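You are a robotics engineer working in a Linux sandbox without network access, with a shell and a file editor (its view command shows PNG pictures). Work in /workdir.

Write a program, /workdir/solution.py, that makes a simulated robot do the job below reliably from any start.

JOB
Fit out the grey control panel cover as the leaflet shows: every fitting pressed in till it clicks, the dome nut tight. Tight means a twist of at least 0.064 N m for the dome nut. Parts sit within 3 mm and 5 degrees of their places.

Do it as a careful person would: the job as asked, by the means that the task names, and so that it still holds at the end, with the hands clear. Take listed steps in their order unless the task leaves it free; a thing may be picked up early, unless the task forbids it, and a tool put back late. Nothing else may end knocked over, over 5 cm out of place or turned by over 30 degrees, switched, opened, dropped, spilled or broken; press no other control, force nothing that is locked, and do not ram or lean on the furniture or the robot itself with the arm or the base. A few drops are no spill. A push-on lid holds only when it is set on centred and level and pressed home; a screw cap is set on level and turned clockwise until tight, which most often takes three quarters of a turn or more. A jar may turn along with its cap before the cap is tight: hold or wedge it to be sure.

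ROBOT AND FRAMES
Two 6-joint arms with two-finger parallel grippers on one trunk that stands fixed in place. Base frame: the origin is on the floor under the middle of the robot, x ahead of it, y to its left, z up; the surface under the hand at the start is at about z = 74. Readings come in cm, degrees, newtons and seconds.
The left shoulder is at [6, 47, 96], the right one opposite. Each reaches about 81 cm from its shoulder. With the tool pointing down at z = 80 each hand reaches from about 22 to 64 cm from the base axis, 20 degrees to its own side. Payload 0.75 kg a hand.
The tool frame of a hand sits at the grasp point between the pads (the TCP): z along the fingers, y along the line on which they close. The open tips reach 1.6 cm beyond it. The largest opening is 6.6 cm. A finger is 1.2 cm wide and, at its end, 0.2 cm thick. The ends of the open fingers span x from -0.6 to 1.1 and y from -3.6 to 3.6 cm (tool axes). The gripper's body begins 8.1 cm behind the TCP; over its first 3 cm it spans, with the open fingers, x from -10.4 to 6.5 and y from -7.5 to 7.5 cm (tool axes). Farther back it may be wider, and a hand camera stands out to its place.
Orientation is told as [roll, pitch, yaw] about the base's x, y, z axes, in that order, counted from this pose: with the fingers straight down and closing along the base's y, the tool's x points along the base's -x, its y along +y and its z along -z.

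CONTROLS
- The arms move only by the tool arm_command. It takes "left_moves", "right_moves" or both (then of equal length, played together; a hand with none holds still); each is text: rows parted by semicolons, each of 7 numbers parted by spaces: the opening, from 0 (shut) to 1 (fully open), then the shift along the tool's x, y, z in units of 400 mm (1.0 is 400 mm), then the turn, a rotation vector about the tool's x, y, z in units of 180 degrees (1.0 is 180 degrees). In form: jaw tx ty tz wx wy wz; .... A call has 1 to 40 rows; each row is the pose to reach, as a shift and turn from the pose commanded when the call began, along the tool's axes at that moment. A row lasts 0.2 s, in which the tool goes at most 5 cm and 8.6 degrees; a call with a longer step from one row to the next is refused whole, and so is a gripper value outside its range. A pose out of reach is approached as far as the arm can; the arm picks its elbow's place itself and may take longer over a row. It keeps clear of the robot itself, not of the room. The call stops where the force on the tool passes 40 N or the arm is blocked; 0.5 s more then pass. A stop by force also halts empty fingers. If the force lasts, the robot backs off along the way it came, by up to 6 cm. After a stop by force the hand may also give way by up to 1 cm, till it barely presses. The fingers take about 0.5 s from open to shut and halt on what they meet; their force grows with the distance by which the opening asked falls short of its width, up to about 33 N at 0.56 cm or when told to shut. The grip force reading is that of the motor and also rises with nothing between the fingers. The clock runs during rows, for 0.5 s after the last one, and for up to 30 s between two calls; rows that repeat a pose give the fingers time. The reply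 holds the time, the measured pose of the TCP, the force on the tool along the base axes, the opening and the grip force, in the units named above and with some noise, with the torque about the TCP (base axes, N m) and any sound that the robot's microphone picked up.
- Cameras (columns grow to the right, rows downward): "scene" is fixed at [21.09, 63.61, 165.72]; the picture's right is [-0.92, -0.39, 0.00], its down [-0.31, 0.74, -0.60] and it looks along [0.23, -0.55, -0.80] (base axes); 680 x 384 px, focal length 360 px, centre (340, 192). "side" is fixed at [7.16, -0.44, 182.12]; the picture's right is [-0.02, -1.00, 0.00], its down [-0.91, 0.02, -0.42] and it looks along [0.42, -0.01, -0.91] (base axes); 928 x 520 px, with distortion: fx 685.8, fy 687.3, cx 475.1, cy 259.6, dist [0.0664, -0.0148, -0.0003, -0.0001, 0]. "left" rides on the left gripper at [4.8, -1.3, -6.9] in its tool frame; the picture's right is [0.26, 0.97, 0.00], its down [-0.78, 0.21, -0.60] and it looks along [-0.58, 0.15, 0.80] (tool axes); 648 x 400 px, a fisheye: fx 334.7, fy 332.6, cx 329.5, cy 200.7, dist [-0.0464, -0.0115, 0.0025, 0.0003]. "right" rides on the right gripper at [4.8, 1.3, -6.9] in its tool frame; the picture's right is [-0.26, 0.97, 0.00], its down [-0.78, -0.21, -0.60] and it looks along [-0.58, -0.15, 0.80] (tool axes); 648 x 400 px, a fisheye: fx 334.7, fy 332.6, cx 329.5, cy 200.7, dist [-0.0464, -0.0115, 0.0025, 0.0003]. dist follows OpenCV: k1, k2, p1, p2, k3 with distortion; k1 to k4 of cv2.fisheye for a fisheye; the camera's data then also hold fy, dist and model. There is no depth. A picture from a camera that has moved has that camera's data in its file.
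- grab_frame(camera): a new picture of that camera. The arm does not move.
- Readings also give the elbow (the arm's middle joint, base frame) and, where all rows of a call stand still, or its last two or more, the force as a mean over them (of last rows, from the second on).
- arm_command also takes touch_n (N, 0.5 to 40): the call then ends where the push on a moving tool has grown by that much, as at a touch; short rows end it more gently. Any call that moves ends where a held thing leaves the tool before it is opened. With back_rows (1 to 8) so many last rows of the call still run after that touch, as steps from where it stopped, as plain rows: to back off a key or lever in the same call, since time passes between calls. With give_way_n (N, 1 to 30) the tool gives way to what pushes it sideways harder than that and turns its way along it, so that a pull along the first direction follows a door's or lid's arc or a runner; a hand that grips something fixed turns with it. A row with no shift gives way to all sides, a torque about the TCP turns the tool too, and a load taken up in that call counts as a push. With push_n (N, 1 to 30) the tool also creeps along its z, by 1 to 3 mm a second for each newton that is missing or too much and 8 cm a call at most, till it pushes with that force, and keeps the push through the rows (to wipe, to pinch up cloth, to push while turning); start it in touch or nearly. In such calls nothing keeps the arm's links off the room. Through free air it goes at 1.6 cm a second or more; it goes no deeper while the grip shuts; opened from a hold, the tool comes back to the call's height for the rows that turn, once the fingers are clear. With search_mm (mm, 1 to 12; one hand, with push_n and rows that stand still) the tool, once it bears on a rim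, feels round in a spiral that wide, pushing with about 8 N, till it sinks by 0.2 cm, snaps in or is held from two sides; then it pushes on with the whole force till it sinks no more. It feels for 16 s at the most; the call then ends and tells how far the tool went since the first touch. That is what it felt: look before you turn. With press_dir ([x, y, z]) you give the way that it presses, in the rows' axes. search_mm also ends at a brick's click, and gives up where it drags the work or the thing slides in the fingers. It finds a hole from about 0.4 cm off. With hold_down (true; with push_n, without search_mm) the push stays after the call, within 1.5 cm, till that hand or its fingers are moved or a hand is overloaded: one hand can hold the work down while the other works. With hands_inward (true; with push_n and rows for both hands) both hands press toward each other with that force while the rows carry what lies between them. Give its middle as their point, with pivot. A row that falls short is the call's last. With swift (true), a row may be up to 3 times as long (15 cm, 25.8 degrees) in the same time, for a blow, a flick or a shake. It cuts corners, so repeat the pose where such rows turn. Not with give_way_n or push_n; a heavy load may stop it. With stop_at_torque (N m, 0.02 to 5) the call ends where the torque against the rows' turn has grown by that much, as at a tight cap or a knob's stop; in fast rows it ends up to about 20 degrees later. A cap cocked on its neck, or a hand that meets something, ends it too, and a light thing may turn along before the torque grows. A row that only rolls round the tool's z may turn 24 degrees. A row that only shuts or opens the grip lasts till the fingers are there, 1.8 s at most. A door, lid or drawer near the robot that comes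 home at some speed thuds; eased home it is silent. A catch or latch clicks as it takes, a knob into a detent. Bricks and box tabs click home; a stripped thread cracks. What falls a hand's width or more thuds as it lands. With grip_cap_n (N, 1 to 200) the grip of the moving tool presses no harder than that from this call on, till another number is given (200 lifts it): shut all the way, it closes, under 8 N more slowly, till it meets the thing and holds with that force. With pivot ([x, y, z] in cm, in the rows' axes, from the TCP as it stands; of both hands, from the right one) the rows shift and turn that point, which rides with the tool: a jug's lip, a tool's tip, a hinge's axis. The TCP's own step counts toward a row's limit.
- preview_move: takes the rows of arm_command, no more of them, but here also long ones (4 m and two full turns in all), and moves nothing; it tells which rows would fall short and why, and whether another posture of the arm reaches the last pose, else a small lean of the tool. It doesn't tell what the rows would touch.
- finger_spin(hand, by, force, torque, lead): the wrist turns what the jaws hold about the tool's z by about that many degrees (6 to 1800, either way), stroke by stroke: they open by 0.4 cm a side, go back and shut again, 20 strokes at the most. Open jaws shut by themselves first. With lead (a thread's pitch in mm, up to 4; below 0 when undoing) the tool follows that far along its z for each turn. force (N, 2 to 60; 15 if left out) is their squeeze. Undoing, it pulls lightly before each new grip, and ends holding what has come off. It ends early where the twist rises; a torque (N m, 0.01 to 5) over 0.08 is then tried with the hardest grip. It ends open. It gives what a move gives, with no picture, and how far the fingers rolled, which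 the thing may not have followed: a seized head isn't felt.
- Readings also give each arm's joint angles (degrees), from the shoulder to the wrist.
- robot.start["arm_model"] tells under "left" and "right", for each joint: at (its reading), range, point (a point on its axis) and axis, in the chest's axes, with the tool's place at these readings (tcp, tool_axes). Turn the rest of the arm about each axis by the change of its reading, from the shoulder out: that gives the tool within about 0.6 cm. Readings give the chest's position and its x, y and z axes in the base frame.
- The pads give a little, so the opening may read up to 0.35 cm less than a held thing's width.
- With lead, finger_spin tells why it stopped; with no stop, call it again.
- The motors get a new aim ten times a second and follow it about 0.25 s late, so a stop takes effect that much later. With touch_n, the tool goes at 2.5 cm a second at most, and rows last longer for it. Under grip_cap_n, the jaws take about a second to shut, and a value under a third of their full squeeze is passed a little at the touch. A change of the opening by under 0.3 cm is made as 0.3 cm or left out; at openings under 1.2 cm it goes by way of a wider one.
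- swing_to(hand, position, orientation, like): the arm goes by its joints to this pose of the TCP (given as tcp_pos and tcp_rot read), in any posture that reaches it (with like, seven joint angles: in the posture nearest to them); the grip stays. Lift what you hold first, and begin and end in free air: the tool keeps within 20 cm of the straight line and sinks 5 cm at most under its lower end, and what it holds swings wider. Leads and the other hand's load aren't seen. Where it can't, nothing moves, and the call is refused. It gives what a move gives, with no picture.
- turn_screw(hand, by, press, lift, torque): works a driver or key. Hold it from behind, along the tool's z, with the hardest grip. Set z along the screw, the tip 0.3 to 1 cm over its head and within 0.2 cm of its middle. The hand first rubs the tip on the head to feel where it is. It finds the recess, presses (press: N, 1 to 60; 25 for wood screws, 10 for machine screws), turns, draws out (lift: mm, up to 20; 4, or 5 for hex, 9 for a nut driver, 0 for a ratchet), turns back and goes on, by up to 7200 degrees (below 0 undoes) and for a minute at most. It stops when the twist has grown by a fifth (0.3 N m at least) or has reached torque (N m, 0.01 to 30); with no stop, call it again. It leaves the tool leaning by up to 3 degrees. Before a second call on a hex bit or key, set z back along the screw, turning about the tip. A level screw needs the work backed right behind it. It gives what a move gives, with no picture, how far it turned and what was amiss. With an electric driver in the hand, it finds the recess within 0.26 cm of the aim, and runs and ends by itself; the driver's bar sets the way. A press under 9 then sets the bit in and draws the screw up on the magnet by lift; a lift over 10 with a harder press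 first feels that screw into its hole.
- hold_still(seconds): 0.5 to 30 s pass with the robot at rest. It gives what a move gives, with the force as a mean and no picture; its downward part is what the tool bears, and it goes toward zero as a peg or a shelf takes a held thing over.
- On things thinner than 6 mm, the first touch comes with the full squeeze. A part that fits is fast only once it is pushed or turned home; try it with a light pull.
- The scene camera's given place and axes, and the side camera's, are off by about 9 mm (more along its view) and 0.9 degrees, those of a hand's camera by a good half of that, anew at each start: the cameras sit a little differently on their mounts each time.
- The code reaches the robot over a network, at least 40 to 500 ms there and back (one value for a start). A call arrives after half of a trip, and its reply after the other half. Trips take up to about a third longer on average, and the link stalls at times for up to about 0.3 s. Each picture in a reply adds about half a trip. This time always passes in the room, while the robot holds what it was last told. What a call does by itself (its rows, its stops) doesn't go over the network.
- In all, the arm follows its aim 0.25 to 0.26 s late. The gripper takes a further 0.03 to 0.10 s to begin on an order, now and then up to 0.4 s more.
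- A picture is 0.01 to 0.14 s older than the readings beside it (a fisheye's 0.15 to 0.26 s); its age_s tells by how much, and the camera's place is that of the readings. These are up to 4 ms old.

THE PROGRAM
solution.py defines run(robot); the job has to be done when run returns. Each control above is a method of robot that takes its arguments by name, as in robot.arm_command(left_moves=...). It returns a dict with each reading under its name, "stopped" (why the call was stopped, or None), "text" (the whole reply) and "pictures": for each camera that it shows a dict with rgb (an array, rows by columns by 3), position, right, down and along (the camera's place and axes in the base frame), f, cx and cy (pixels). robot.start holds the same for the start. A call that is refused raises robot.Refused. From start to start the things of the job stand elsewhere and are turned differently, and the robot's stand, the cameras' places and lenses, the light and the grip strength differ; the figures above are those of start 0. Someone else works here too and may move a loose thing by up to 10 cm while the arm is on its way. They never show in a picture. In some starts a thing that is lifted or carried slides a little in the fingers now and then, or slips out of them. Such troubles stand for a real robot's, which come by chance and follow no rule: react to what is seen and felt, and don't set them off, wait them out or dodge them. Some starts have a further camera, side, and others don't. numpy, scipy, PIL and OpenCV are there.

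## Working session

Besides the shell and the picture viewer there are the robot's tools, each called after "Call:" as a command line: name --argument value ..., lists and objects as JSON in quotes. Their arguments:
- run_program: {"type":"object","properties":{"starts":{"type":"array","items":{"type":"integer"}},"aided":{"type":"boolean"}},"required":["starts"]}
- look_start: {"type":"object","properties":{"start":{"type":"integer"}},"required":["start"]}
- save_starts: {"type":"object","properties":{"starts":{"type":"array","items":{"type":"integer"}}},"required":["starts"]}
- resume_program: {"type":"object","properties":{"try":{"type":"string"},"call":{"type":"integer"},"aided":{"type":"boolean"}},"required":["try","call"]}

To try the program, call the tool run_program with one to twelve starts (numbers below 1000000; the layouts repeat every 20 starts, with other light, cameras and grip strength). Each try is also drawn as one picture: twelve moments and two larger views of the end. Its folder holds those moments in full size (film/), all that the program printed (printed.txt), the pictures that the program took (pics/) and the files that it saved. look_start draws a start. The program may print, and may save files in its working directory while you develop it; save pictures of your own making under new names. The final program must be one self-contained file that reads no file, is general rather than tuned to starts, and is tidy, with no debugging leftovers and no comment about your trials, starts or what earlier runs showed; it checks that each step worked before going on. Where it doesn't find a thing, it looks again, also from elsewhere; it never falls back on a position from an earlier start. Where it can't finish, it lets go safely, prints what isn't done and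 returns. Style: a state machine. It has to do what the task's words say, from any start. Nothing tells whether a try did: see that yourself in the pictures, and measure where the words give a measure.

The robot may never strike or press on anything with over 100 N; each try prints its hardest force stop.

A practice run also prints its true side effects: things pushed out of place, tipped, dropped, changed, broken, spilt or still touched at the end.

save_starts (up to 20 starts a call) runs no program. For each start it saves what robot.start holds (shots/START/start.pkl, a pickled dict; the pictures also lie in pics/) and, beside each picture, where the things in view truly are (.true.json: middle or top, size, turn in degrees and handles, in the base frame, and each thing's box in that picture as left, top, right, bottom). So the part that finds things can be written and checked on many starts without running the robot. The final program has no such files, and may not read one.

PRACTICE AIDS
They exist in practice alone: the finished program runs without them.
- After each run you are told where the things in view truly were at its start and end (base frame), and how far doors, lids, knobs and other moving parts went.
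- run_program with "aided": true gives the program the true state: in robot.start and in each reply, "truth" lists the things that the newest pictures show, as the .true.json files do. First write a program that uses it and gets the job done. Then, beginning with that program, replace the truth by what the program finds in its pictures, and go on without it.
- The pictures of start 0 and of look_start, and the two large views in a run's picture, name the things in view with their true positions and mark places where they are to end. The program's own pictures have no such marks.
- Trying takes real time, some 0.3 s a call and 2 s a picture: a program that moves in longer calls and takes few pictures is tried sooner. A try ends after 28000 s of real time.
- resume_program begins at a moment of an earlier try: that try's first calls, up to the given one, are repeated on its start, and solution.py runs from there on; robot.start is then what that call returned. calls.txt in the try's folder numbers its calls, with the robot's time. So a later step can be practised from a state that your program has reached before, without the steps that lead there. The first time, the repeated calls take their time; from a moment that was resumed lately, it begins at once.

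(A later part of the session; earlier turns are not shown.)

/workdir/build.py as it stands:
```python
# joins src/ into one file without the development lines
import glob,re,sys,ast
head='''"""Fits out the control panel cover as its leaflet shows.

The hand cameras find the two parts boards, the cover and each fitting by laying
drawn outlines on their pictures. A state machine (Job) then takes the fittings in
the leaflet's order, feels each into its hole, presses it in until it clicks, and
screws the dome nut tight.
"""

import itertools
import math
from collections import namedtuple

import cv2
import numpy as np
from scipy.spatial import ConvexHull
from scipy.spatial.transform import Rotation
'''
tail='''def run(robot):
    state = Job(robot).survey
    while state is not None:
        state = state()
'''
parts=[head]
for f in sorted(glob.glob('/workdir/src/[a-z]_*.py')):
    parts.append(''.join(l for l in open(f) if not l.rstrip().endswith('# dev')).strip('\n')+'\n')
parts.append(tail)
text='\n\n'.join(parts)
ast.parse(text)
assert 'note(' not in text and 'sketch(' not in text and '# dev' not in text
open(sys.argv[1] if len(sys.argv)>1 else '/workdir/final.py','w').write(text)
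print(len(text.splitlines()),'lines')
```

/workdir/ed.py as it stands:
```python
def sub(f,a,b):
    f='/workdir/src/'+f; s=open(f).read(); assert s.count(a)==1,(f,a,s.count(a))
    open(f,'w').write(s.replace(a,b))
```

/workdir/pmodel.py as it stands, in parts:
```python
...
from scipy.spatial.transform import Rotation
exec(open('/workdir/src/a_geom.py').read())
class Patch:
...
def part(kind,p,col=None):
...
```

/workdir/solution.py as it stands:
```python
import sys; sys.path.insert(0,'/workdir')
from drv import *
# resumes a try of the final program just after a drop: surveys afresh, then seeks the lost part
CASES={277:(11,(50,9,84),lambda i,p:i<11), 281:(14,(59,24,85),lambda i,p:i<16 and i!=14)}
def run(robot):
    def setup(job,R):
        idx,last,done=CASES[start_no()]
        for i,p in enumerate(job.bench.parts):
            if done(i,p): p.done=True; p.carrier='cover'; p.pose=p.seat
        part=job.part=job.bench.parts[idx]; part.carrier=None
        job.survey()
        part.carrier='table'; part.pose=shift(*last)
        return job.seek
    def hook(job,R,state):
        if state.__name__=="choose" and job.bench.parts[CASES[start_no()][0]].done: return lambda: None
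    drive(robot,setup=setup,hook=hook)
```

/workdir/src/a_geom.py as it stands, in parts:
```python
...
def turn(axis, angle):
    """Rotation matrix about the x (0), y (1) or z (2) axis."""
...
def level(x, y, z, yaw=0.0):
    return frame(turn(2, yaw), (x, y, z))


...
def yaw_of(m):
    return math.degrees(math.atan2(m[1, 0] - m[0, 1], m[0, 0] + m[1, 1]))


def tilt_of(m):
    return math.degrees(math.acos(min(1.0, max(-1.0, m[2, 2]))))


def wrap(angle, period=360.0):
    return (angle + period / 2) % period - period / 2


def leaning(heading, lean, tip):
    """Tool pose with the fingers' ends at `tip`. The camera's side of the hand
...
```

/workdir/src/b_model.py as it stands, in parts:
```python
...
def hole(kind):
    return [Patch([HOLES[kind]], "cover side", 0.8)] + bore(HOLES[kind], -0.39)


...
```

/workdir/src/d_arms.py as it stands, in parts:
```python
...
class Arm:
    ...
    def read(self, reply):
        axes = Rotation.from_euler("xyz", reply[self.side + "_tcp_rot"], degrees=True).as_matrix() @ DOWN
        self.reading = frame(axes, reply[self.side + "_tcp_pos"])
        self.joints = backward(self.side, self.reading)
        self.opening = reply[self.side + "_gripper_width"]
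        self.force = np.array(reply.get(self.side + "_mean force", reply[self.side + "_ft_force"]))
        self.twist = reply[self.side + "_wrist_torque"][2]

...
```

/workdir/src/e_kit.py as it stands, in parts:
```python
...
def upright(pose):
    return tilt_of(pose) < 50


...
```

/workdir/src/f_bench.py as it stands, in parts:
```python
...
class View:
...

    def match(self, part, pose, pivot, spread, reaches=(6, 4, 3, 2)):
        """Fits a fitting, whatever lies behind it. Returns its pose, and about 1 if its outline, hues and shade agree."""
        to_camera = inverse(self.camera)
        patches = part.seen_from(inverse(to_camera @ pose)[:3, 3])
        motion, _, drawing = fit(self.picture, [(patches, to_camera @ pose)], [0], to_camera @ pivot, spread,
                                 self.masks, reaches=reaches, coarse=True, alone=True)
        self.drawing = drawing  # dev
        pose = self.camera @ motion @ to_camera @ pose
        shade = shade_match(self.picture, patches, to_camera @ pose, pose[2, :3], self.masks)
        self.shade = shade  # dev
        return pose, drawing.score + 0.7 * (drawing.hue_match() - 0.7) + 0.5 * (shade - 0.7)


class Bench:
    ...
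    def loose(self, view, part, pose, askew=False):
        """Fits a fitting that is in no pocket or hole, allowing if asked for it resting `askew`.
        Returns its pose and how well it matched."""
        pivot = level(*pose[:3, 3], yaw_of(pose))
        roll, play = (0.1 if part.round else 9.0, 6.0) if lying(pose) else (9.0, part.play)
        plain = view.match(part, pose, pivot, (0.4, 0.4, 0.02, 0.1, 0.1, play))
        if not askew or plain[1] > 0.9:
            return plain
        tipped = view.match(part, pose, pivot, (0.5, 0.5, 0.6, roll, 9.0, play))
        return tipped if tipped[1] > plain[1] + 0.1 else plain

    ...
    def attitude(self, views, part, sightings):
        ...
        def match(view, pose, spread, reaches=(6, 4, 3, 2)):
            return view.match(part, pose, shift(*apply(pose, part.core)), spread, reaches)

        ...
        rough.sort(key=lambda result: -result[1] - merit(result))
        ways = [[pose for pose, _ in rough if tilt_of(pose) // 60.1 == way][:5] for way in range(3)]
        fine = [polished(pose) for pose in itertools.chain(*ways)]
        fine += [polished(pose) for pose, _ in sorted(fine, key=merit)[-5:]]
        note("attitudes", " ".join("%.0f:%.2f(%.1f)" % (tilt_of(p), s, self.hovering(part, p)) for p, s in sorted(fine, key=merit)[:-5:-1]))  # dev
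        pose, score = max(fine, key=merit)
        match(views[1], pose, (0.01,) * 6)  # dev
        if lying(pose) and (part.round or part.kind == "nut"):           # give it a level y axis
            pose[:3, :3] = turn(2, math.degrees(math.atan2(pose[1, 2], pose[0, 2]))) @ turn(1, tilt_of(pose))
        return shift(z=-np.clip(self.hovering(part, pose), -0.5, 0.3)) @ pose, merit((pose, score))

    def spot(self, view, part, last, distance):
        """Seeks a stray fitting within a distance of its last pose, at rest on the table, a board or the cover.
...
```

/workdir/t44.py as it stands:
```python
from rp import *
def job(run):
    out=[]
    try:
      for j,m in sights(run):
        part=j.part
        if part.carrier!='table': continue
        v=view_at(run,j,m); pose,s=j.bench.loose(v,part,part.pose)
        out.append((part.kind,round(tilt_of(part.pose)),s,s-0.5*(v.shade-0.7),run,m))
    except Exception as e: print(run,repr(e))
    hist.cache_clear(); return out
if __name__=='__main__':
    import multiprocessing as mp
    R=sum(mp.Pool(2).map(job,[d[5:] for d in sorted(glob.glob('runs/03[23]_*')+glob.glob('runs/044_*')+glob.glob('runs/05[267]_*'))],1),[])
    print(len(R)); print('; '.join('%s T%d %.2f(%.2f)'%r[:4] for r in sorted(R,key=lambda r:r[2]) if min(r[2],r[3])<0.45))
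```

```bash
cd /workdir && cat ed.py && python3 - <<'EOF'
from ed import sub
sub('src/f_bench.py','''    def match(self, part, pose, pivot, spread, reaches=(6, 4, 3, 2)):
        """Fits a fitting, whatever lies behind it. Returns its pose, and about 1 if its outline, hues and shade agree."""
''','''    def match(self, part, pose, pivot, spread, reaches=(6, 4, 3, 2), shading=0.5):
        """Fits a fitting, whatever lies behind it. Returns its pose, and about 1 if its outline,
        its hues and, with the given weight, its shading agree."""
''')
sub('src/f_bench.py','''+ 0.5 * (shade - 0.7)''','''+ shading * (shade - 0.7)''')
sub('src/f_bench.py','''        """Fits a fitting that is in no pocket or hole, allowing if asked for it resting `askew`.
        Returns its pose and how well it matched."""''','''        """Fits a fitting that is in no pocket or hole. Where it may rest `askew`, its shading helps to tell how.
        Returns its pose and how well it matched."""''')
sub('src/f_bench.py','''(0.4, 0.4, 0.02, 0.1, 0.1, play))''','''(0.4, 0.4, 0.02, 0.1, 0.1, play), shading=0.5 if askew else 0.0)''')
sub('src/f_bench.py','''            pose[:3, :3] = turn(2, math.degrees(math.atan2(pose[1, 2], pose[0, 2]))) @ turn(1, tilt_of(pose))
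''','''            pose[:3, :3] = turn(2, math.degrees(math.atan2(pose[1, 2], pose[0, 2]))) @ turn(1, tilt_of(pose))
        elif upright(pose) and not part.round and abs(yaw_of(pose)) > 90:        # it looks the same after a half turn
            pose = pose @ level(0, 0, 0, 180)
''')
EOF
git diff 2>/dev/null | head -5; diff -r bak/src_053 src | grep -c '^>' ; cat dropx.py; cat t39.py; cat res.sh; cat drv.py; cat lib.py
```

```text
def sub(f,a,b):
    f='/workdir/src/'+f; s=open(f).read(); assert s.count(a)==1,(f,a,s.count(a))
    open(f,'w').write(s.replace(a,b))
75
import sys; sys.path.insert(0,'/workdir')
from drv import *
NAME={'rivet':'push rivet','grille':'vent grille','grommet':'rubber grommet','key':'push key','gland':'cable gland','bezel':'display bezel','collar':'stop collar'}
def hook(job,R,state):
    part,arm=job.part,job.arm
    if state.__name__=='seek':
        def seek():
            last=arm.pose@part.pose if part.carrier=='hand' else job.bench.where(part)
            nxt=job.seek(); name=NAME.get(part.kind,'lamp lens' if 'lamp' in part.kind else '')
            T=[x for x in R.hist[-1][3].get('truth',[]) if x['name']==name and math.dist(x['centre'][:2],last[:2,3])<25]
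            c=apply(job.bench.where(part),(0,0,(part.size.height-part.size.peg)/2)) if part.carrier else last[:3,3]
            R.say('RESULT truth',nxt.__name__,c,sorted([(round(math.dist(x['centre'],c),1),x['centre'],x['tilt']) for x in T])[:2])
            return nxt
        return seek
    if state.__name__!='carry' or getattr(part,'dropped',0): return
    def drop():
        part.dropped=1
        rng=np.random.default_rng(R.n+start_no()); frac=rng.uniform(0.12,0.5); info={}
        def cmd(**kw):
            key=arm.side+'_moves'; rows=kw[key].split(';')
            k=info['k']=int(frac*len(rows))
            kw[key]=';'.join(r if i<k else ' '.join(['%.4f'%min(1,(arm.opening0+0.8)/FULL_OPENING)]+r.split()[1:]) for i,r in enumerate(rows[:k+3]))
            raise StopIteration(R.__getattr__('arm_command')(**kw))
        arm.opening0=arm.opening
        R.arm_command=cmd
        try: job.carry()
        except StopIteration as e: rep=e.args[0]
        del R.arm_command
        arm.read(rep)
        kw=R.hist[-1][2]; last=np.array(kw[arm.side+'_moves'].split(';')[-1].split()[1:],float)*(40,40,40,180,180,180)
        arm.aim=arm.joints+SAG if rep['stopped'] else backward(arm.side,forward(arm.side,job.aim0)@from_twist(last))
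        R.say('RESULT DROP',part.kind,(arm.pose@part.pose)[:3,3],'row',info['k'])
        return job.seek
    job.aim0=job.arm.aim
    return drop
def run(robot): drive(robot,hook=hook)
from rp import *
import re
for d in sorted(glob.glob('runs/03[23]_*')):
    L=open(d+'/dev.txt').read().replace('np.float64','').split('\n'); out=[]; cur=None
    for l in L:
        if 'RESULT DROP' in l: cur=[l.split('DROP')[1].split('[')[0].strip()]; out.append(cur)
        elif cur is None: continue
        elif 'RESULT truth' in l:
            m=re.search(r'\[\(\(?([\d.]+)\)?, \[(.*?)\], (\d+)\)',l)
            if len(cur)==1: cur.append('T%s@%s'%(m.group(3),','.join('%.0f'%float(x) for x in m.group(2).split(','))) if m else '?')
            else: cur.append('s')
        elif 'GIVE UP' in l: cur.append('FAIL')
    print(d[5:],'; '.join(' '.join(c) for c in out if 'FAIL' in c or c[0] in('grille','bezel','collar','window')))
#!/bin/bash
# batch summary: res.sh NNN
for d in runs/$1_start*; do echo "${d#runs/} $(grep -o '^#[0-9]* t=[0-9]*' $d/dev.txt | tail -1): $(grep -h RESULT $d/dev.txt | sed "s/ *RESULT //; s/ \['snap'\]//; s/ \[\]//; s/ True//; s/ False/!/; s/ lamp//; s/pushed [a-z]*/P/; s/  */ /g" | tr '\n' ';')"; grep -A30 Traceback $d/dev.txt | tail -8; done
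# development driver: runs the state machine with logging
import lib
from rec import *
def drive(robot,setup=None,resume=None,hook=None):
    R=Rec(robot); lib.note=R.say; lib.sketch=R.show
    try:
        if resume:
            job,name=R.load(resume); state=getattr(job,name)
            for a in job.bench.arms.values(): a.read(robot.start)
        else: job=Job(R); state=job.survey
        if setup: state=setup(job,R) or state
        while state:
            name=state.__name__
            R.say('== '+name); R.keep((job,name),'_'+name)
            if hook: state=hook(job,R,state) or state
            if name in ('give_up','seek'): R.grab_frame(camera='side' if 'side' in robot.start['pictures'] else 'scene')
            state=state()
            if name=='give_up':
                job.part.done=True; job.part.carrier='lost'; state=job.choose
    except Exception: R.say(traceback.format_exc()); print('crashed')
    R.close()
def start_no(): return int(os.getcwd().split('start')[-1])
import os; os.environ["OMP_NUM_THREADS"]="1"
import itertools, math, numpy as np, cv2, glob, pickle, json, time, sys
from collections import namedtuple
from scipy.spatial import ConvexHull
from scipy.spatial.transform import Rotation
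np.set_printoptions(precision=2,suppress=True,linewidth=200)
for _f in sorted(glob.glob('/workdir/src/[a-z]_*.py')): exec(compile(open(_f).read(),_f,'exec'))
from mont import mont
def overlay(dr,scale=1.5):
    im=cv2.resize(dr.picture.data['rgb'][:,:,::-1],None,fx=scale,fy=scale,interpolation=cv2.INTER_CUBIC).copy()
    m=getattr(dr,'matched',np.ones(len(dr.pixels),bool))
    for p,ok in zip(dr.pixels,m): cv2.circle(im,tuple(np.round(((p+.5)*scale-.5)*8).astype(int)),8,(0,255,0) if ok else (0,0,255),-1,cv2.LINE_AA,3)
    return im
cv2.setNumThreads(1)
import types
View.drawing=types.SimpleNamespace(score=-1)
CAND=[]Traceback (most recent call last):
  File "<stdin>", line 2, in <module>
  File "/workdir/ed.py", line 2, in sub
    f='/workdir/src/'+f; s=open(f).read(); assert s.count(a)==1,(f,a,s.count(a))
                           ~~~~^^^
FileNotFoundError: [Errno 2] No such file or directory: '/workdir/src/src/f_bench.py'
```

```bash
cd /workdir && sed -n 50,145p src/c_vision.py
```

```text
        return covered > 0

    def inside(self, pixels, margin=3):
        ok = ((pixels >= margin) & (pixels <= (self.width - 1 - margin, self.height - 1 - margin))).all(-1)
        if self.fisheye:
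            ok &= np.linalg.norm(pixels - self.centre, axis=-1) < 0.98 * self.focal[0]
        return ok


def sample(image, pixels):
    pixels = pixels.astype(np.float32)
    return cv2.remap(image, pixels[..., 0], pixels[..., 1], cv2.INTER_LINEAR,
                     borderMode=cv2.BORDER_REPLICATE)


def outline(points, eye, spacing):
    """Points along the outline of a convex patch as seen from the eye, with
    the two corners and the fraction that each is interpolated from."""
    rays = points - eye
    flat = rays[:, :2] / np.maximum(np.abs(rays[:, 2:]), 0.05)
    first = cv2.convexHull(flat.astype(np.float32), returnPoints=False)[:, 0]
    second = np.roll(first, -1)
    unit = rays / np.linalg.norm(rays, axis=1)[:, None]
    count = np.ceil(np.linalg.norm(unit[second] - unit[first], axis=1) / spacing).astype(int).clip(1)
    side = np.repeat(np.arange(len(first)), count)
    fraction = (np.arange(len(side)) - (np.cumsum(count) - count)[side]) / count[side]
    return first[side], second[side], fraction


class Drawing:
    """The bodies as the camera should see them: a label for each pixel and
    points along each visible edge. Later bodies cover earlier ones."""

    def __init__(self, picture, bodies, masks=(), alone=False, spacing=5.0):
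        """Edges of bodies drawn `alone` are told by their own colour only, whatever lies behind."""
        self.picture, self.labels = picture, np.zeros((picture.height, picture.width), np.int16)
        self.alone = alone
        self.patches, self.owners = [Patch(None, "table")], [-1]
        rims = []
        for index, (patches, pose) in enumerate(bodies):
            eye = inverse(pose)[:3, 3]
            for patch in patches:
                label, fills = len(self.patches), []
                self.patches.append(patch)
                self.owners.append(index)
                for number, points in enumerate(patch.shapes):
                    i, j, f = outline(points, eye, spacing / picture.focal[0])
                    rim = points[i] + (points[j] - points[i]) * f[:, None]
                    pixels = picture.project(apply(pose, rim))
                    fills.append(np.round(pixels * 8).astype(np.int32))
                    twin = rim + (patch.shapes[-1 - number] - points)[0]       # a bore's other end
                    beyond = picture.project(apply(pose, twin)) - pixels if len(patch.shapes) > 1 else 0 * pixels
                    trust = np.full(len(i), patch.trust * 0.4 ** number)
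                    rims.append((np.full(len(i), label), rim, pixels, beyond, trust))
                    rims[-1] += (np.column_stack([np.full(len(i), number), i, j, f]),)  # dev
                self._fill(fills, label)
        self.labels[picture.hidden(masks)] = HIDDEN
        self._find_edges(rims)

    def _fill(self, polygons, label):
        """Paints where all the polygons overlap: a bore shows its depth only
        where both of its ends line up."""
        if len(polygons) == 1:
            cv2.fillPoly(self.labels, polygons, label, shift=3)
            return
        count = np.zeros(self.labels.shape, np.uint8)
        for polygon in polygons:
            count += cv2.fillPoly(np.zeros_like(count), [polygon], 1, shift=3)
        self.labels[count == len(polygons)] = label

    def label_at(self, pixels):
        at = np.round(pixels).astype(int)
        return self.labels[at[:, 1].clip(0, self.picture.height - 1), at[:, 0].clip(0, self.picture.width - 1)]

    def _find_edges(self, rims):
        label, _, start, beyond, trust = (np.concatenate([r[k] for r in rims]) for k in range(5))
        along = np.concatenate([np.roll(r[2], -1, 0) - r[2] for r in rims])
        middle = np.concatenate([(r[1] + np.roll(r[1], -1, 0)) / 2 for r in rims])
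        centre = np.concatenate([np.broadcast_to(r[2].mean(0), r[2].shape) for r in rims])
        source = np.concatenate([r[5] for r in rims])  # dev
        pixels = start + along / 2
        length = np.linalg.norm(along, axis=1)
        normal = along[:, ::-1] * (1, -1) / np.maximum(length, 1e-6)[:, None]
        normal *= np.sign(((pixels - centre) * normal).sum(1))[:, None]
        inner, outer = self.label_at(pixels - 1.7 * normal), self.label_at(pixels + 1.7 * normal)
        self.colours = np.array([COLOURS[p.colour] for p in self.patches], np.float32)
        step = self.colours[label] - self.colours[outer]
        trust = trust * np.minimum(length / 5.0, 1.0) * ((beyond * normal).sum(1) >= 0)
        hues = np.array([p.colour.split()[0] for p in self.patches])
        if self.alone:
            visible = (inner >= label) & (hues[inner] == hues[label]) & (hues[outer] != hues[label])
        else:
            visible = (inner == label) & (np.linalg.norm(step, axis=1) > 28)
        keep = (visible & (outer < label) & (outer != HIDDEN) & (self.label_at(pixels + 4 * normal) != HIDDEN)
                & (trust > 0) & self.picture.inside(pixels))
        self.opening = np.isin(hues[label], ("dark", "board", "glass"))[keep]        # these may show anything
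```

```bash
cd /workdir && python3 - <<'EOF'
from ed import sub
sub('f_bench.py','''    def match(self, part, pose, pivot, spread, reaches=(6, 4, 3, 2)):
        """Fits a fitting, whatever lies behind it. Returns its pose, and about 1 if its outline, hues and shade agree."""
''','''    def match(self, part, pose, pivot, spread, reaches=(6, 4, 3, 2), shading=0.5):
        """Fits a fitting, whatever lies behind it. Returns its pose, and about 1 if its outline,
        its hues and, with the given weight, its shading agree."""
''')
sub('f_bench.py','''+ 0.5 * (shade - 0.7)''','''+ shading * (shade - 0.7)''')
sub('f_bench.py','''        """Fits a fitting that is in no pocket or hole, allowing if asked for it resting `askew`.
        Returns its pose and how well it matched."""''','''        """Fits a fitting that is in no pocket or hole. Where it may rest `askew`, its shading helps to tell how.
        Returns its pose and how well it matched."""''')
sub('f_bench.py','''(0.4, 0.4, 0.02, 0.1, 0.1, play))''','''(0.4, 0.4, 0.02, 0.1, 0.1, play), shading=0.5 if askew else 0.0)''')
sub('f_bench.py','''            pose[:3, :3] = turn(2, math.degrees(math.atan2(pose[1, 2], pose[0, 2]))) @ turn(1, tilt_of(pose))
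''','''            pose[:3, :3] = turn(2, math.degrees(math.atan2(pose[1, 2], pose[0, 2]))) @ turn(1, tilt_of(pose))
        elif upright(pose) and not part.round and abs(yaw_of(pose)) > 90:        # it looks the same after a half turn
            pose = pose @ level(0, 0, 0, 180)
''')
EOF
sed -i 's/s,s-0.5\*(v.shade-0.7),run/s,s,run/' t44.py; python3 t44.py; python3 build.py final_058.py; awk 'length>125' final_058.py; python3 -m pyflakes final_058.py 2>&1 | head
```

```text
044_start220 FileNotFoundError(2, 'No such file or directory')
044_start221 FileNotFoundError(2, 'No such file or directory')
044_start222 FileNotFoundError(2, 'No such file or directory')
044_start223 FileNotFoundError(2, 'No such file or directory')
044_start232 FileNotFoundError(2, 'No such file or directory')
044_start233 FileNotFoundError(2, 'No such file or directory')
044_start234 FileNotFoundError(2, 'No such file or directory')
044_start235 FileNotFoundError(2, 'No such file or directory')
044_start236 FileNotFoundError(2, 'No such file or directory')
044_start237 FileNotFoundError(2, 'No such file or directory')
044_start238 FileNotFoundError(2, 'No such file or directory')
044_start239 FileNotFoundError(2, 'No such file or directory')
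270
stop button T0 -0.44(-0.44); key T0 -0.30(-0.30); bezel T2 -0.22(-0.22); stop button T1 -0.03(-0.03); window T0 0.05(0.05); key T0 0.05(0.05); gland T92 0.06(0.06); stop button T180 0.06(0.06); key T0 0.08(0.08); green lamp T0 0.12(0.12); window T0 0.15(0.15); green lamp T2 0.15(0.15); key T0 0.15(0.15); key T74 0.16(0.16); key T0 0.21(0.21); gland T92 0.23(0.23); window T3 0.24(0.24); green lamp T0 0.24(0.24); grille T13 0.24(0.24); grille T0 0.27(0.27); stop button T92 0.35(0.35); key T74 0.35(0.35); red lamp T89 0.35(0.35); grille T0 0.38(0.38); rivet T153 0.40(0.40); grille T2 0.41(0.41); bezel T0 0.44(0.44); nut T0 0.44(0.44); grommet T4 0.44(0.44); red lamp T151 0.45(0.45)
2021 lines
python3.13: No module named pyflakes
```

```bash
cd /workdir && mkdir -p bak/src_058 && cp src/*.py bak/src_058/ && cp final_058.py bak/ && sed -i 's/rng.uniform(0.12,0.5)/rng.uniform(0.12,0.9)/' dropx.py && cp dropx.py solution.py && df -h /workdir | tail -1 && du -sh runs && cat lg.sh
```

```text
/dev/vda        252G  8.1G   74G  10% /
6.2G	runs
#!/bin/bash
# compact log: lg.sh run [from-call]
sed -e 's/np.float64//g; s/arm_command//; s/grab_frame.*/pic/; s/  */ /g; s/\([0-9]\.[0-9][0-9]\)[0-9]\{4,\}/\1/g; s/\[ /[/g; s/ w=[0-9]*//' runs/$1/dev.txt | grep -v -e 'stops so far' -e '>> stopped' | awk -v from=${2:-0} -v to=${3:-99999} '/^#/{n=substr($1,2)+0} n>=from && n<=to' | cut -c1-${W:-200}
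```

Call:
run_program --starts '[340,343,346,349]' --aided true

```text
start 340: the program ran to its end; ended at 2815 s after 1223 calls; force stops 2, the hardest at 40 N; side effects: none; picture: runs/058_start340/film.png
truly, at the start (base frame, cm): stop collar middle [51.7, -39.3, 76.2], turned -89.0 degrees; display bezel middle [58.4, 46.4, 76.2], turned -90.0 degrees; vent grille middle [58.3, 35.9, 76.2], turned -90.0 degrees; vent grille middle [59.4, -26.9, 76.2], turned -89.0 degrees; lamp lens middle [52.3, -25.6, 76.4], turned -89.0 degrees; lamp lens middle [51.3, 34.5, 76.4], turned -90.0 degrees; lamp lens middle [51.4, 40.0, 76.4], turned -90.0 degrees; push key middle [46.0, 35.5, 76.2], turned -90.0 degrees; push key middle [47.1, -26.8, 76.2], turned -89.0 degrees; rubber grommet middle [51.4, 47.0, 76.2], turned -90.0 degrees; rubber grommet middle [52.5, -31.6, 76.2], turned -89.0 degrees; cable gland middle [45.7, 42.0, 76.5], turned -90.0 degrees; push rivet middle [41.0, 35.1, 76.0], turned -90.0 degrees; push rivet middle [40.9, 40.1, 76.0], turned -90.0 degrees; push rivet middle [42.0, -26.4, 76.0], turned -89.0 degrees; push rivet middle [42.2, -31.4, 76.0], turned -89.0 degrees
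truly, at the end (base frame, cm): stop collar middle [48.1, -4.0, 79.2], turned -87.0 degrees; display bezel middle [58.8, 5.0, 79.2], turned -90.0 degrees; vent grille middle [58.8, 14.5, 79.2], turned -90.0 degrees; vent grille middle [61.3, -24.5, 77.2], turned 89.0 degrees; lamp lens middle [52.8, 9.5, 79.4], turned -36.0 degrees; lamp lens middle [52.8, 5.0, 79.4], turned -122.0 degrees; lamp lens middle [52.8, 0.5, 79.4], turned 135.0 degrees; push key middle [47.2, 7.6, 79.2], turned -90.0 degrees; push key middle [47.2, 2.4, 79.2], turned 90.0 degrees; rubber grommet middle [53.4, 18.5, 79.3], turned -28.0 degrees; rubber grommet middle [53.4, -8.5, 79.3], turned -72.0 degrees; cable gland middle [48.1, 14.0, 79.5], turned -89.0 degrees; push rivet middle [77.4, 23.7, 74.7], turned -136.0 degrees; push rivet middle [45.6, 19.8, 79.1], turned -119.0 degrees; push rivet middle [56.9, -20.7, 75.1], turned -155.0 degrees; push rivet middle [45.6, -9.8, 79.1], turned -65.0 degrees
The rivet isn't in the hand; looking for it.
The rivet isn't in the hand; looking for it.
The rivet isn't in the hand; looking for it.
The rivet isn't where it was; looking for it.
The rivet isn't where it was; looking for it.
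The rivet isn't where it was; looking for it.
The rivet isn't where it was; looking for it.
The rivet isn't where it was; looking for it.
The rivet isn't in the hand; looking for it.
The grille isn't in the hand; looking for it.
The grille isn't where it was; looking for it.
The grille isn't where it was; looking for it.
The grille isn't where it was; looking for it.
The grille isn't where it was; looking for it.
The grille isn't where it was; looking for it.
The grille isn't where it was; looking for it.
The grommet isn't in the hand; looking for it.
The grille isn't in the hand; looking for it.
The grommet isn't in the hand; looking for it.
The green lamp isn't in the hand; looking for it.
The yellow lamp isn't in the hand; looking for it.
The red lamp isn't in the hand; looking for it.
The key isn't in the hand; looking for it.
The key isn't in the hand; looking for it.
The gland isn't in the hand; looking for it.
The bezel isn't in the hand; looking for it.
The collar isn't in the hand; looking for it.
The nut isn't in the hand; looking for it.
The gland has sprung out; pressing it in again.
The gland has sprung out; pressing it in again.
The stop button isn't in the hand; looking for it.
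The stop button isn't where it was; looking for it.
The window isn't in the hand; looking for it.
Not fitted: rivet, rivet, grille, stop button.

start 343: the program ran to its end; ended at 3870 s after 1425 calls; force stops 2, the hardest at 40 N; side effects: none; picture: runs/058_start343/film.png
truly, at the start (base frame, cm): stop collar middle [55.8, -36.5, 76.2], turned -83.0 degrees; display bezel middle [59.7, 42.8, 76.2], turned -92.0 degrees; vent grille middle [59.3, 32.3, 76.2], turned -92.0 degrees; vent grille middle [62.3, -23.4, 76.2], turned -83.0 degrees; lamp lens middle [55.2, -22.8, 76.4], turned -83.0 degrees; lamp lens middle [52.3, 31.0, 76.4], turned -92.0 degrees; lamp lens middle [52.5, 36.5, 76.4], turned -92.0 degrees; push key middle [47.0, 32.2, 76.2], turned -92.0 degrees; push key middle [50.1, -24.4, 76.2], turned -83.0 degrees; rubber grommet middle [52.7, 43.5, 76.2], turned -92.0 degrees; rubber grommet middle [55.9, -28.7, 76.2], turned -83.0 degrees; cable gland middle [46.8, 38.7, 76.5], turned -92.0 degrees; push rivet middle [42.0, 31.9, 76.0], turned -92.0 degrees; push rivet middle [42.0, 36.9, 76.0], turned -92.0 degrees; push rivet middle [45.0, -24.5, 76.0], turned -83.0 degrees; push rivet middle [45.6, -29.4, 76.0], turned -83.0 degrees
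truly, at the end (base frame, cm): stop collar middle [48.0, -3.9, 79.2], turned 81.0 degrees; display bezel middle [65.4, 30.7, 76.1], turned -92.0 degrees; vent grille middle [49.3, 27.3, 77.0], turned -90.0 degrees; vent grille middle [58.6, -4.4, 79.2], turned -90.0 degrees; lamp lens middle [52.6, 9.6, 79.4], turned -121.0 degrees; lamp lens middle [52.6, 5.1, 79.4], turned 119.0 degrees; lamp lens middle [52.6, 0.6, 79.4], turned -173.0 degrees; push key middle [47.0, 7.7, 79.2], turned 90.0 degrees; push key middle [47.0, 2.5, 79.2], turned -90.0 degrees; rubber grommet middle [53.2, 18.6, 79.3], turned -123.0 degrees; rubber grommet middle [53.2, -8.4, 79.3], turned -71.0 degrees; cable gland middle [48.0, 14.1, 79.6], turned 0.0 degrees; push rivet middle [61.0, 19.9, 79.1], turned 105.0 degrees; push rivet middle [45.4, 19.9, 79.1], turned 64.0 degrees; push rivet middle [61.0, -9.7, 79.1], turned -69.0 degrees; push rivet middle [45.4, -9.7, 79.1], turned 123.0 degrees
The rivet isn't in the hand; looking for it.
The rivet isn't in the hand; looking for it.
The rivet isn't in the hand; looking for it.
The rivet isn't where it was; looking for it.
The rivet isn't in the hand; looking for it.
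The grille isn't in the hand; looking for it.
The grommet isn't in the hand; looking for it.
The grille isn't in the hand; looking for it.
The grommet isn't in the hand; looking for it.
The green lamp isn't in the hand; looking for it.
The green lamp won't go in as it is held; taking it afresh.
The green lamp isn't where it was; looking for it.
The yellow lamp isn't in the hand; looking for it.
The red lamp isn't in the hand; looking for it.
The key isn't in the hand; looking for it.
The key isn't where it was; looking for it.
The key isn't in the hand; looking for it.
The collar isn't in the hand; looking for it.
The gland isn't in the hand; looking for it.
The bezel isn't in the hand; looking for it.
The bezel isn't where it was; looking for it.
The bezel isn't where it was; looking for it.
The bezel isn't where it was; looking for it.
The bezel isn't where it was; looking for it.
The bezel isn't where it was; looking for it.
The bezel isn't where it was; looking for it.
The nut isn't in the hand; looking for it.
The stop button isn't in the hand; looking for it.
The window isn't in the hand; looking for it.
The window isn't where it was; looking for it.
Not fitted: grille, bezel, window.

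start 346: the program ran to its end; ended at 3011 s after 1270 calls; force stops 0; side effects: none; picture: runs/058_start346/film.png
truly, at the start (base frame, cm): stop collar middle [52.0, -35.9, 76.2], turned -91.0 degrees; display bezel middle [55.4, 46.9, 76.2], turned -77.0 degrees; vent grille middle [57.7, 36.6, 76.2], turned -77.0 degrees; vent grille middle [60.2, -23.9, 76.2], turned -91.0 degrees; lamp lens middle [53.3, -22.2, 76.4], turned -91.0 degrees; lamp lens middle [51.2, 33.7, 76.4], turned -77.0 degrees; lamp lens middle [50.0, 39.0, 76.4], turned -77.0 degrees; push key middle [45.8, 33.5, 76.2], turned -77.0 degrees; push key middle [47.9, -23.1, 76.2], turned -91.0 degrees; rubber grommet middle [48.5, 45.9, 76.2], turned -77.0 degrees; rubber grommet middle [53.1, -28.2, 76.2], turned -91.0 degrees; cable gland middle [44.0, 39.8, 76.5], turned -77.0 degrees; push rivet middle [41.0, 31.9, 76.0], turned -77.0 degrees; push rivet middle [39.7, 36.8, 76.0], turned -77.0 degrees; push rivet middle [43.0, -22.5, 76.0], turned -91.0 degrees; push rivet middle [42.8, -27.5, 76.0], turned -91.0 degrees
truly, at the end (base frame, cm): stop collar middle [48.1, -4.0, 79.2], turned -94.0 degrees; display bezel middle [58.7, 5.0, 79.2], turned -90.0 degrees; vent grille middle [58.7, 14.5, 79.2], turned -90.0 degrees; vent grille middle [58.7, -4.5, 79.2], turned -90.0 degrees; lamp lens middle [52.7, 9.5, 79.4], turned -43.0 degrees; lamp lens middle [52.7, 5.0, 79.4], turned 102.0 degrees; lamp lens middle [52.7, 0.5, 79.4], turned -37.0 degrees; push key middle [47.1, 7.6, 79.2], turned -90.0 degrees; push key middle [47.1, 2.5, 79.2], turned 90.0 degrees; rubber grommet middle [53.3, 18.5, 79.3], turned -97.0 degrees; rubber grommet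 middle [53.3, -8.5, 79.3], turned -74.0 degrees; cable gland middle [48.1, 14.0, 79.6], turned 0.0 degrees; push rivet middle [61.1, 19.9, 79.1], turned 46.0 degrees; push rivet middle [45.5, 19.8, 79.1], turned -173.0 degrees; push rivet middle [61.1, -9.8, 79.1], turned -79.0 degrees; push rivet middle [45.5, -9.8, 79.1], turned -81.0 degrees
The rivet isn't in the hand; looking for it.
The rivet isn't in the hand; looking for it.
The rivet isn't in the hand; looking for it.
The rivet isn't in the hand; looking for it.
The grille isn't in the hand; looking for it.
The grommet isn't in the hand; looking for it.
The grille isn't in the hand; looking for it.
The grommet isn't in the hand; looking for it.
The green lamp isn't in the hand; looking for it.
The green lamp won't go in as it is held; taking it afresh.
The green lamp isn't where it was; looking for it.
The green lamp won't go in as it is held; taking it afresh.
The green lamp isn't where it was; looking for it.
The red lamp isn't in the hand; looking for it.
The yellow lamp isn't in the hand; looking for it.
The key isn't in the hand; looking for it.
The key isn't in the hand; looking for it.
The key isn't where it was; looking for it.
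The gland isn't in the hand; looking for it.
The bezel isn't in the hand; looking for it.
The collar isn't in the hand; looking for it.
The nut isn't in the hand; looking for it.
The stop button isn't in the hand; looking for it.
The window isn't in the hand; looking for it.
Not fitted: stop button.

start 349: the program ran to its end; ended at 3167 s after 1282 calls; force stops 6, the hardest at 42 N; side effects: none; picture: runs/058_start349/film.png
truly, at the start (base frame, cm): stop collar middle [56.6, -40.3, 76.2], turned -84.0 degrees; display bezel middle [51.3, 49.9, 76.2], turned -61.0 degrees; vent grille middle [56.3, 40.7, 76.2], turned -61.0 degrees; vent grille middle [63.4, -27.4, 76.2], turned -84.0 degrees; lamp lens middle [56.2, -26.6, 76.4], turned -84.0 degrees; lamp lens middle [50.9, 36.0, 76.4], turned -61.0 degrees; lamp lens middle [48.3, 40.9, 76.4], turned -61.0 degrees; push key middle [45.8, 34.4, 76.2], turned -61.0 degrees; push key middle [51.1, -28.1, 76.2], turned -84.0 degrees; rubber grommet middle [44.9, 47.0, 76.2], turned -61.0 degrees; rubber grommet middle [56.8, -32.5, 76.2], turned -84.0 degrees; cable gland middle [42.3, 39.9, 76.5], turned -61.0 degrees; push rivet middle [41.6, 31.5, 76.0], turned -61.0 degrees; push rivet middle [39.1, 35.8, 76.0], turned -61.0 degrees; push rivet middle [46.0, -28.1, 76.0], turned -84.0 degrees; push rivet middle [46.5, -33.1, 76.0], turned -84.0 degrees
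truly, at the end (base frame, cm): stop collar middle [48.1, -4.0, 79.2], turned -63.0 degrees; display bezel middle [58.7, 5.0, 79.2], turned -90.0 degrees; vent grille middle [58.7, 14.5, 79.2], turned -90.0 degrees; vent grille middle [58.7, -4.5, 79.2], turned -90.0 degrees; lamp lens middle [52.7, 9.5, 79.4], turned 176.0 degrees; lamp lens middle [52.7, 5.0, 79.4], turned -87.0 degrees; lamp lens middle [52.7, 0.5, 79.4], turned -80.0 degrees; push key middle [47.1, 7.6, 79.2], turned 90.0 degrees; push key middle [47.1, 2.4, 79.2], turned -90.0 degrees; rubber grommet middle [53.3, 18.5, 79.3], turned 26.0 degrees; rubber grommet middle [53.3, -8.5, 79.3], turned -72.0 degrees; cable gland middle [48.1, 14.0, 79.5], turned -90.0 degrees; push rivet middle [61.1, 19.8, 79.1], turned -73.0 degrees; push rivet middle [45.5, 19.8, 79.1], turned 59.0 degrees; push rivet middle [58.7, -18.9, 75.1], turned 124.0 degrees; push rivet middle [45.5, -9.8, 79.1], turned -159.0 degrees
The rivet isn't in the hand; looking for it.
The rivet isn't in the hand; looking for it.
The rivet isn't where it was; looking for it.
The rivet isn't in the hand; looking for it.
The rivet isn't where it was; looking for it.
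The rivet isn't where it was; looking for it.
The rivet isn't where it was; looking for it.
The rivet isn't where it was; looking for it.
The rivet isn't where it was; looking for it.
The rivet isn't where it was; looking for it.
The rivet isn't in the hand; looking for it.
The grille isn't in the hand; looking for it.
The grommet isn't in the hand; looking for it.
The grille isn't in the hand; looking for it.
The grommet isn't in the hand; looking for it.
The grommet isn't where it was; looking for it.
The green lamp isn't in the hand; looking for it.
The yellow lamp isn't in the hand; looking for it.
The red lamp isn't in the hand; looking for it.
The red lamp isn't where it was; looking for it.
The red lamp isn't where it was; looking for it.
The red lamp isn't where it was; looking for it.
The key isn't in the hand; looking for it.
The key isn't in the hand; looking for it.
The collar isn't in the hand; looking for it.
The gland isn't in the hand; looking for it.
The bezel isn't in the hand; looking for it.
The nut isn't in the hand; looking for it.
The gland has sprung out; pressing it in again.
The stop button isn't in the hand; looking for it.
The stop button isn't where it was; looking for it.
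The stop button isn't where it was; looking for it.
The window isn't in the hand; looking for it.
Not fitted: rivet.
```

```bash
cd /workdir && for s in 340 343 346 349; do echo "== $s"; grep -h -E "^#|RESULT|Traceback" runs/058_start$s/dev.txt | sed 's/np.float64//g; s/  */ /g; s/\([0-9]\.[0-9]\)[0-9]\{1,\}/\1/g; s/\[ /[/g' | awk '/^#/{n=$1; next} /DROP/{buf=""} {sub(/ *RESULT /,""); buf=buf n " " substr($0,1,110) "\n"} /GIVE UP/{printf "%s\n", buf}' | grep -v ' seek ' | awk 'BEGIN{c=0} /DROP/{c=0} {c++; if (c<=7 || /GIVE/) print}'; done
```

```text
== 340
#21 DROP rivet [60.9 20.7 82.4] row 23
#40 truth give_up [60.9 20.7 82.4] [(18.5, [77.4, 23.7, 74.7], 71)]
#41 GIVE UP rivet None 6.6

#88 DROP rivet [56.1 -13.6 85.4] row 15
#98 stray [57.4 -19.7 75.0] tilt 176 score 0.7 moved [0.5 -0.0 -0.2]
#98 truth choose [57.4 -19.7 75.2] [(1.1, [56.9, -20.7, 75.1], 180), (19.1, [42.2, -31.3, 76.1], 0)]
#108 stray [57.4 -19.7 75.0] tilt 179 score 0.8 moved [0.4 0.0 0.0]
#108 truth choose [57.4 -19.7 75.1] [(1.1, [56.9, -20.7, 75.1], 180), (19.1, [42.2, -31.3, 76.1], 0)]
#118 stray [57.4 -19.7 75.0] tilt 178 score 0.8 moved [0.6 0.0 -0.2]
#118 truth choose [57.4 -19.7 75.1] [(1.1, [56.9, -20.7, 75.1], 180), (19.2, [42.2, -31.3, 76.1], 0)]
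#185 GIVE UP rivet None 6.6
#228 DROP grille [58.3 -5.3 84.7] row 14
#238 stray [62.0 -23.4 77.2] tilt 175 score 1.0 moved [-0.0 0.0 0.0]
#238 truth choose [62.0 -23.4 77.2] [(1.3, [61.4, -24.5, 77.2], 180)]
#248 stray [62.0 -23.4 77.2] tilt 174 score 1.0 moved [-0.0 0.0 0.0]
#248 truth choose [62.0 -23.4 77.2] [(1.3, [61.4, -24.5, 77.2], 180)]
#258 stray [62.0 -23.3 77.2] tilt 171 score 1.0 moved [-1.0 0.3 1.3]
#258 truth choose [62.0 -23.3 77.2] [(1.3, [61.4, -24.5, 77.2], 180)]
#317 GIVE UP grille None 6.5
#1099 DROP stop button [48.2 -3.5 83.0] row 21
#1109 stray [51.7 -18.9 75.3] tilt 70 score 0.8 moved [0.0 -0.1 -0.2]
#1109 truth choose [51.8 -19.1 75.4] []
#1137 stray [29.9 -3.0 76.1] tilt 151 score 0.2 moved [-0.5 -0.5 0.3 ]
#1152 truth give_up [32.0 2.8 75.3 ] []
#1153 GIVE UP stop button None 6.6

== 343
#405 DROP grille [58.8 13.9 85.1] row 13
#436 truth give_up [58.8 13.9 85.1] [(18.8, [48.9, 27.8, 77.1], 153), (19.4, [58.8, -4.5, 79.2], 0)]
#437 GIVE UP grille None 6.5

#975 DROP bezel [62.5 14.3 84.7] row 14
#985 stray [65.6 30.1 76.0] tilt 37 score 1.0 moved [-0.0 0.0 -0. ]
#985 truth choose [65.6 30.1 76.0] [(0.6, [65.4, 30.7, 76.1], 38)]
#995 stray [65.6 30.1 76.0] tilt 37 score 1.0 moved [-0.0 0.0 -0.0]
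#995 truth choose [65.6 30.1 76.0] [(0.6, [65.4, 30.7, 76.1], 38)]
#1005 stray [65.6 30.1 76.0] tilt 37 score 1.0 moved [-0.0 0.0 -0.0]
#1005 truth choose [65.6 30.1 76.0] [(0.6, [65.4, 30.7, 76.1], 38)]
#1088 GIVE UP bezel None 6.5
#1317 DROP window [34.4 1.7 83.5] row 24
#1327 stray [37.1 -1.1 75.4] tilt 1 score 0.7 moved [-0.0 0.0 0.0]
#1327 truth choose [37.1 -1.1 75.1 ] []
#1359 window False 1 []
#1368 pushed window False
#1371 inspect 0.5 [-0.1 0.1 -1.2 -0.4 4.9 -0.3]
#1390 truth give_up [58.6 4.6 80.2] []
#1391 GIVE UP window None 6.6
== 346
#1173 DROP stop button [47.4 -29.9 85.5 ] row 9
#1192 truth give_up [47.4 -29.9 85.5 ] []
#1193 GIVE UP stop button None 6.5

== 349
#134 DROP rivet [59.2 -11.4 84.8] row 17
#145 stray [58.3 -19.0 75.0] tilt 173 score 0.7 moved [0.5 0.0 0.0]
#145 truth choose [58.2 -19.0 75.2] [(0.4, [58.7, -18.9, 75.1], 180)]
#155 stray [58.2 -19.0 75.0] tilt 179 score 0.9 moved [0.0 -0. 0.0]
#155 truth choose [58.2 -19.0 75.1] [(0.5, [58.7, -18.9, 75.1], 180), (18.3, [46.5, -33.1, 76.0], 0)]
#165 stray [58.2 -19.0 75.0] tilt 179 score 0.9 moved [0.0 0.0 0.0]
#165 truth choose [58.2 -19.0 75.1] [(0.5, [58.7, -18.9, 75.1], 180), (18.3, [46.5, -33.1, 76.0], 0)]
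#224 GIVE UP rivet None 6.6
```

```bash
cd /workdir && python3 build.py solution.py && cmp solution.py final_058.py && grep -n -i -E "trial|earlier run|debug|\bdev\b|truth|open\(|pickle|json|start [0-9]|TODO" solution.py; grep -n "print(" solution.py; python3 - <<'EOF'
import ast,re
src=open('/workdir/solution.py').read(); t=ast.parse(src)
names=set()
for n in ast.walk(t):
    if isinstance(n,(ast.FunctionDef,ast.ClassDef)): names.add(n.name)
for n in t.body:
    if isinstance(n,ast.Assign):
        for x in ast.walk(n.targets[0]):
            if isinstance(x,ast.Name): names.add(x.id)
print('unused:',[n for n in names if len(re.findall(r'\b'+n+r'\b',src))<2])
attrs=set(re.findall(r'self\.(\w+)\s*(?:=|,)',src))
print('attrs once:',[a for a in attrs if len(re.findall(r'\.'+a+r'\b',src))<2])
EOF
```

```text
2021 lines
1699:        print(f"The {self.part.kind} can't be reached that way; trying another grasp.")
1708:        print(f"The {part.kind} isn't {'in the hand' if carrier == 'hand' else 'where it was'}; looking for it.")
1806:        print(f"The {self.part.kind} won't go in as it is held; taking it afresh.")
1865:        print(f"The {part.kind} sits askew; taking it out again.")
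1962:        print("The gland has sprung out; pressing it in again.")
2010:                print(f"The {side} board may not be back in its place.")
2014:        print("Not fitted: " + ", ".join(missing) + "." if missing else "All fittings are in and the dome nut is tight.")
unused: ['wrap']
attrs once: []
```

```bash
cd /workdir && python3 - <<'EOF'
from ed import sub
sub('a_geom.py','''def wrap(angle, period=360.0):
    return (angle + period / 2) % period - period / 2


''','')
EOF
grep -n "wrap" src/*.py; python3 build.py solution.py && cp solution.py bak/final_059.py && mkdir -p bak/src_059 && cp src/*.py bak/src_059/ && python3 -c "
import importlib.util as u
s=u.spec_from_file_location('s','/workdir/solution.py'); m=u.module_from_spec(s); s.loader.exec_module(m); print('ok', m.run)"
```

```text
2017 lines
ok <function run at 0x7f1d39ed8e00>
```

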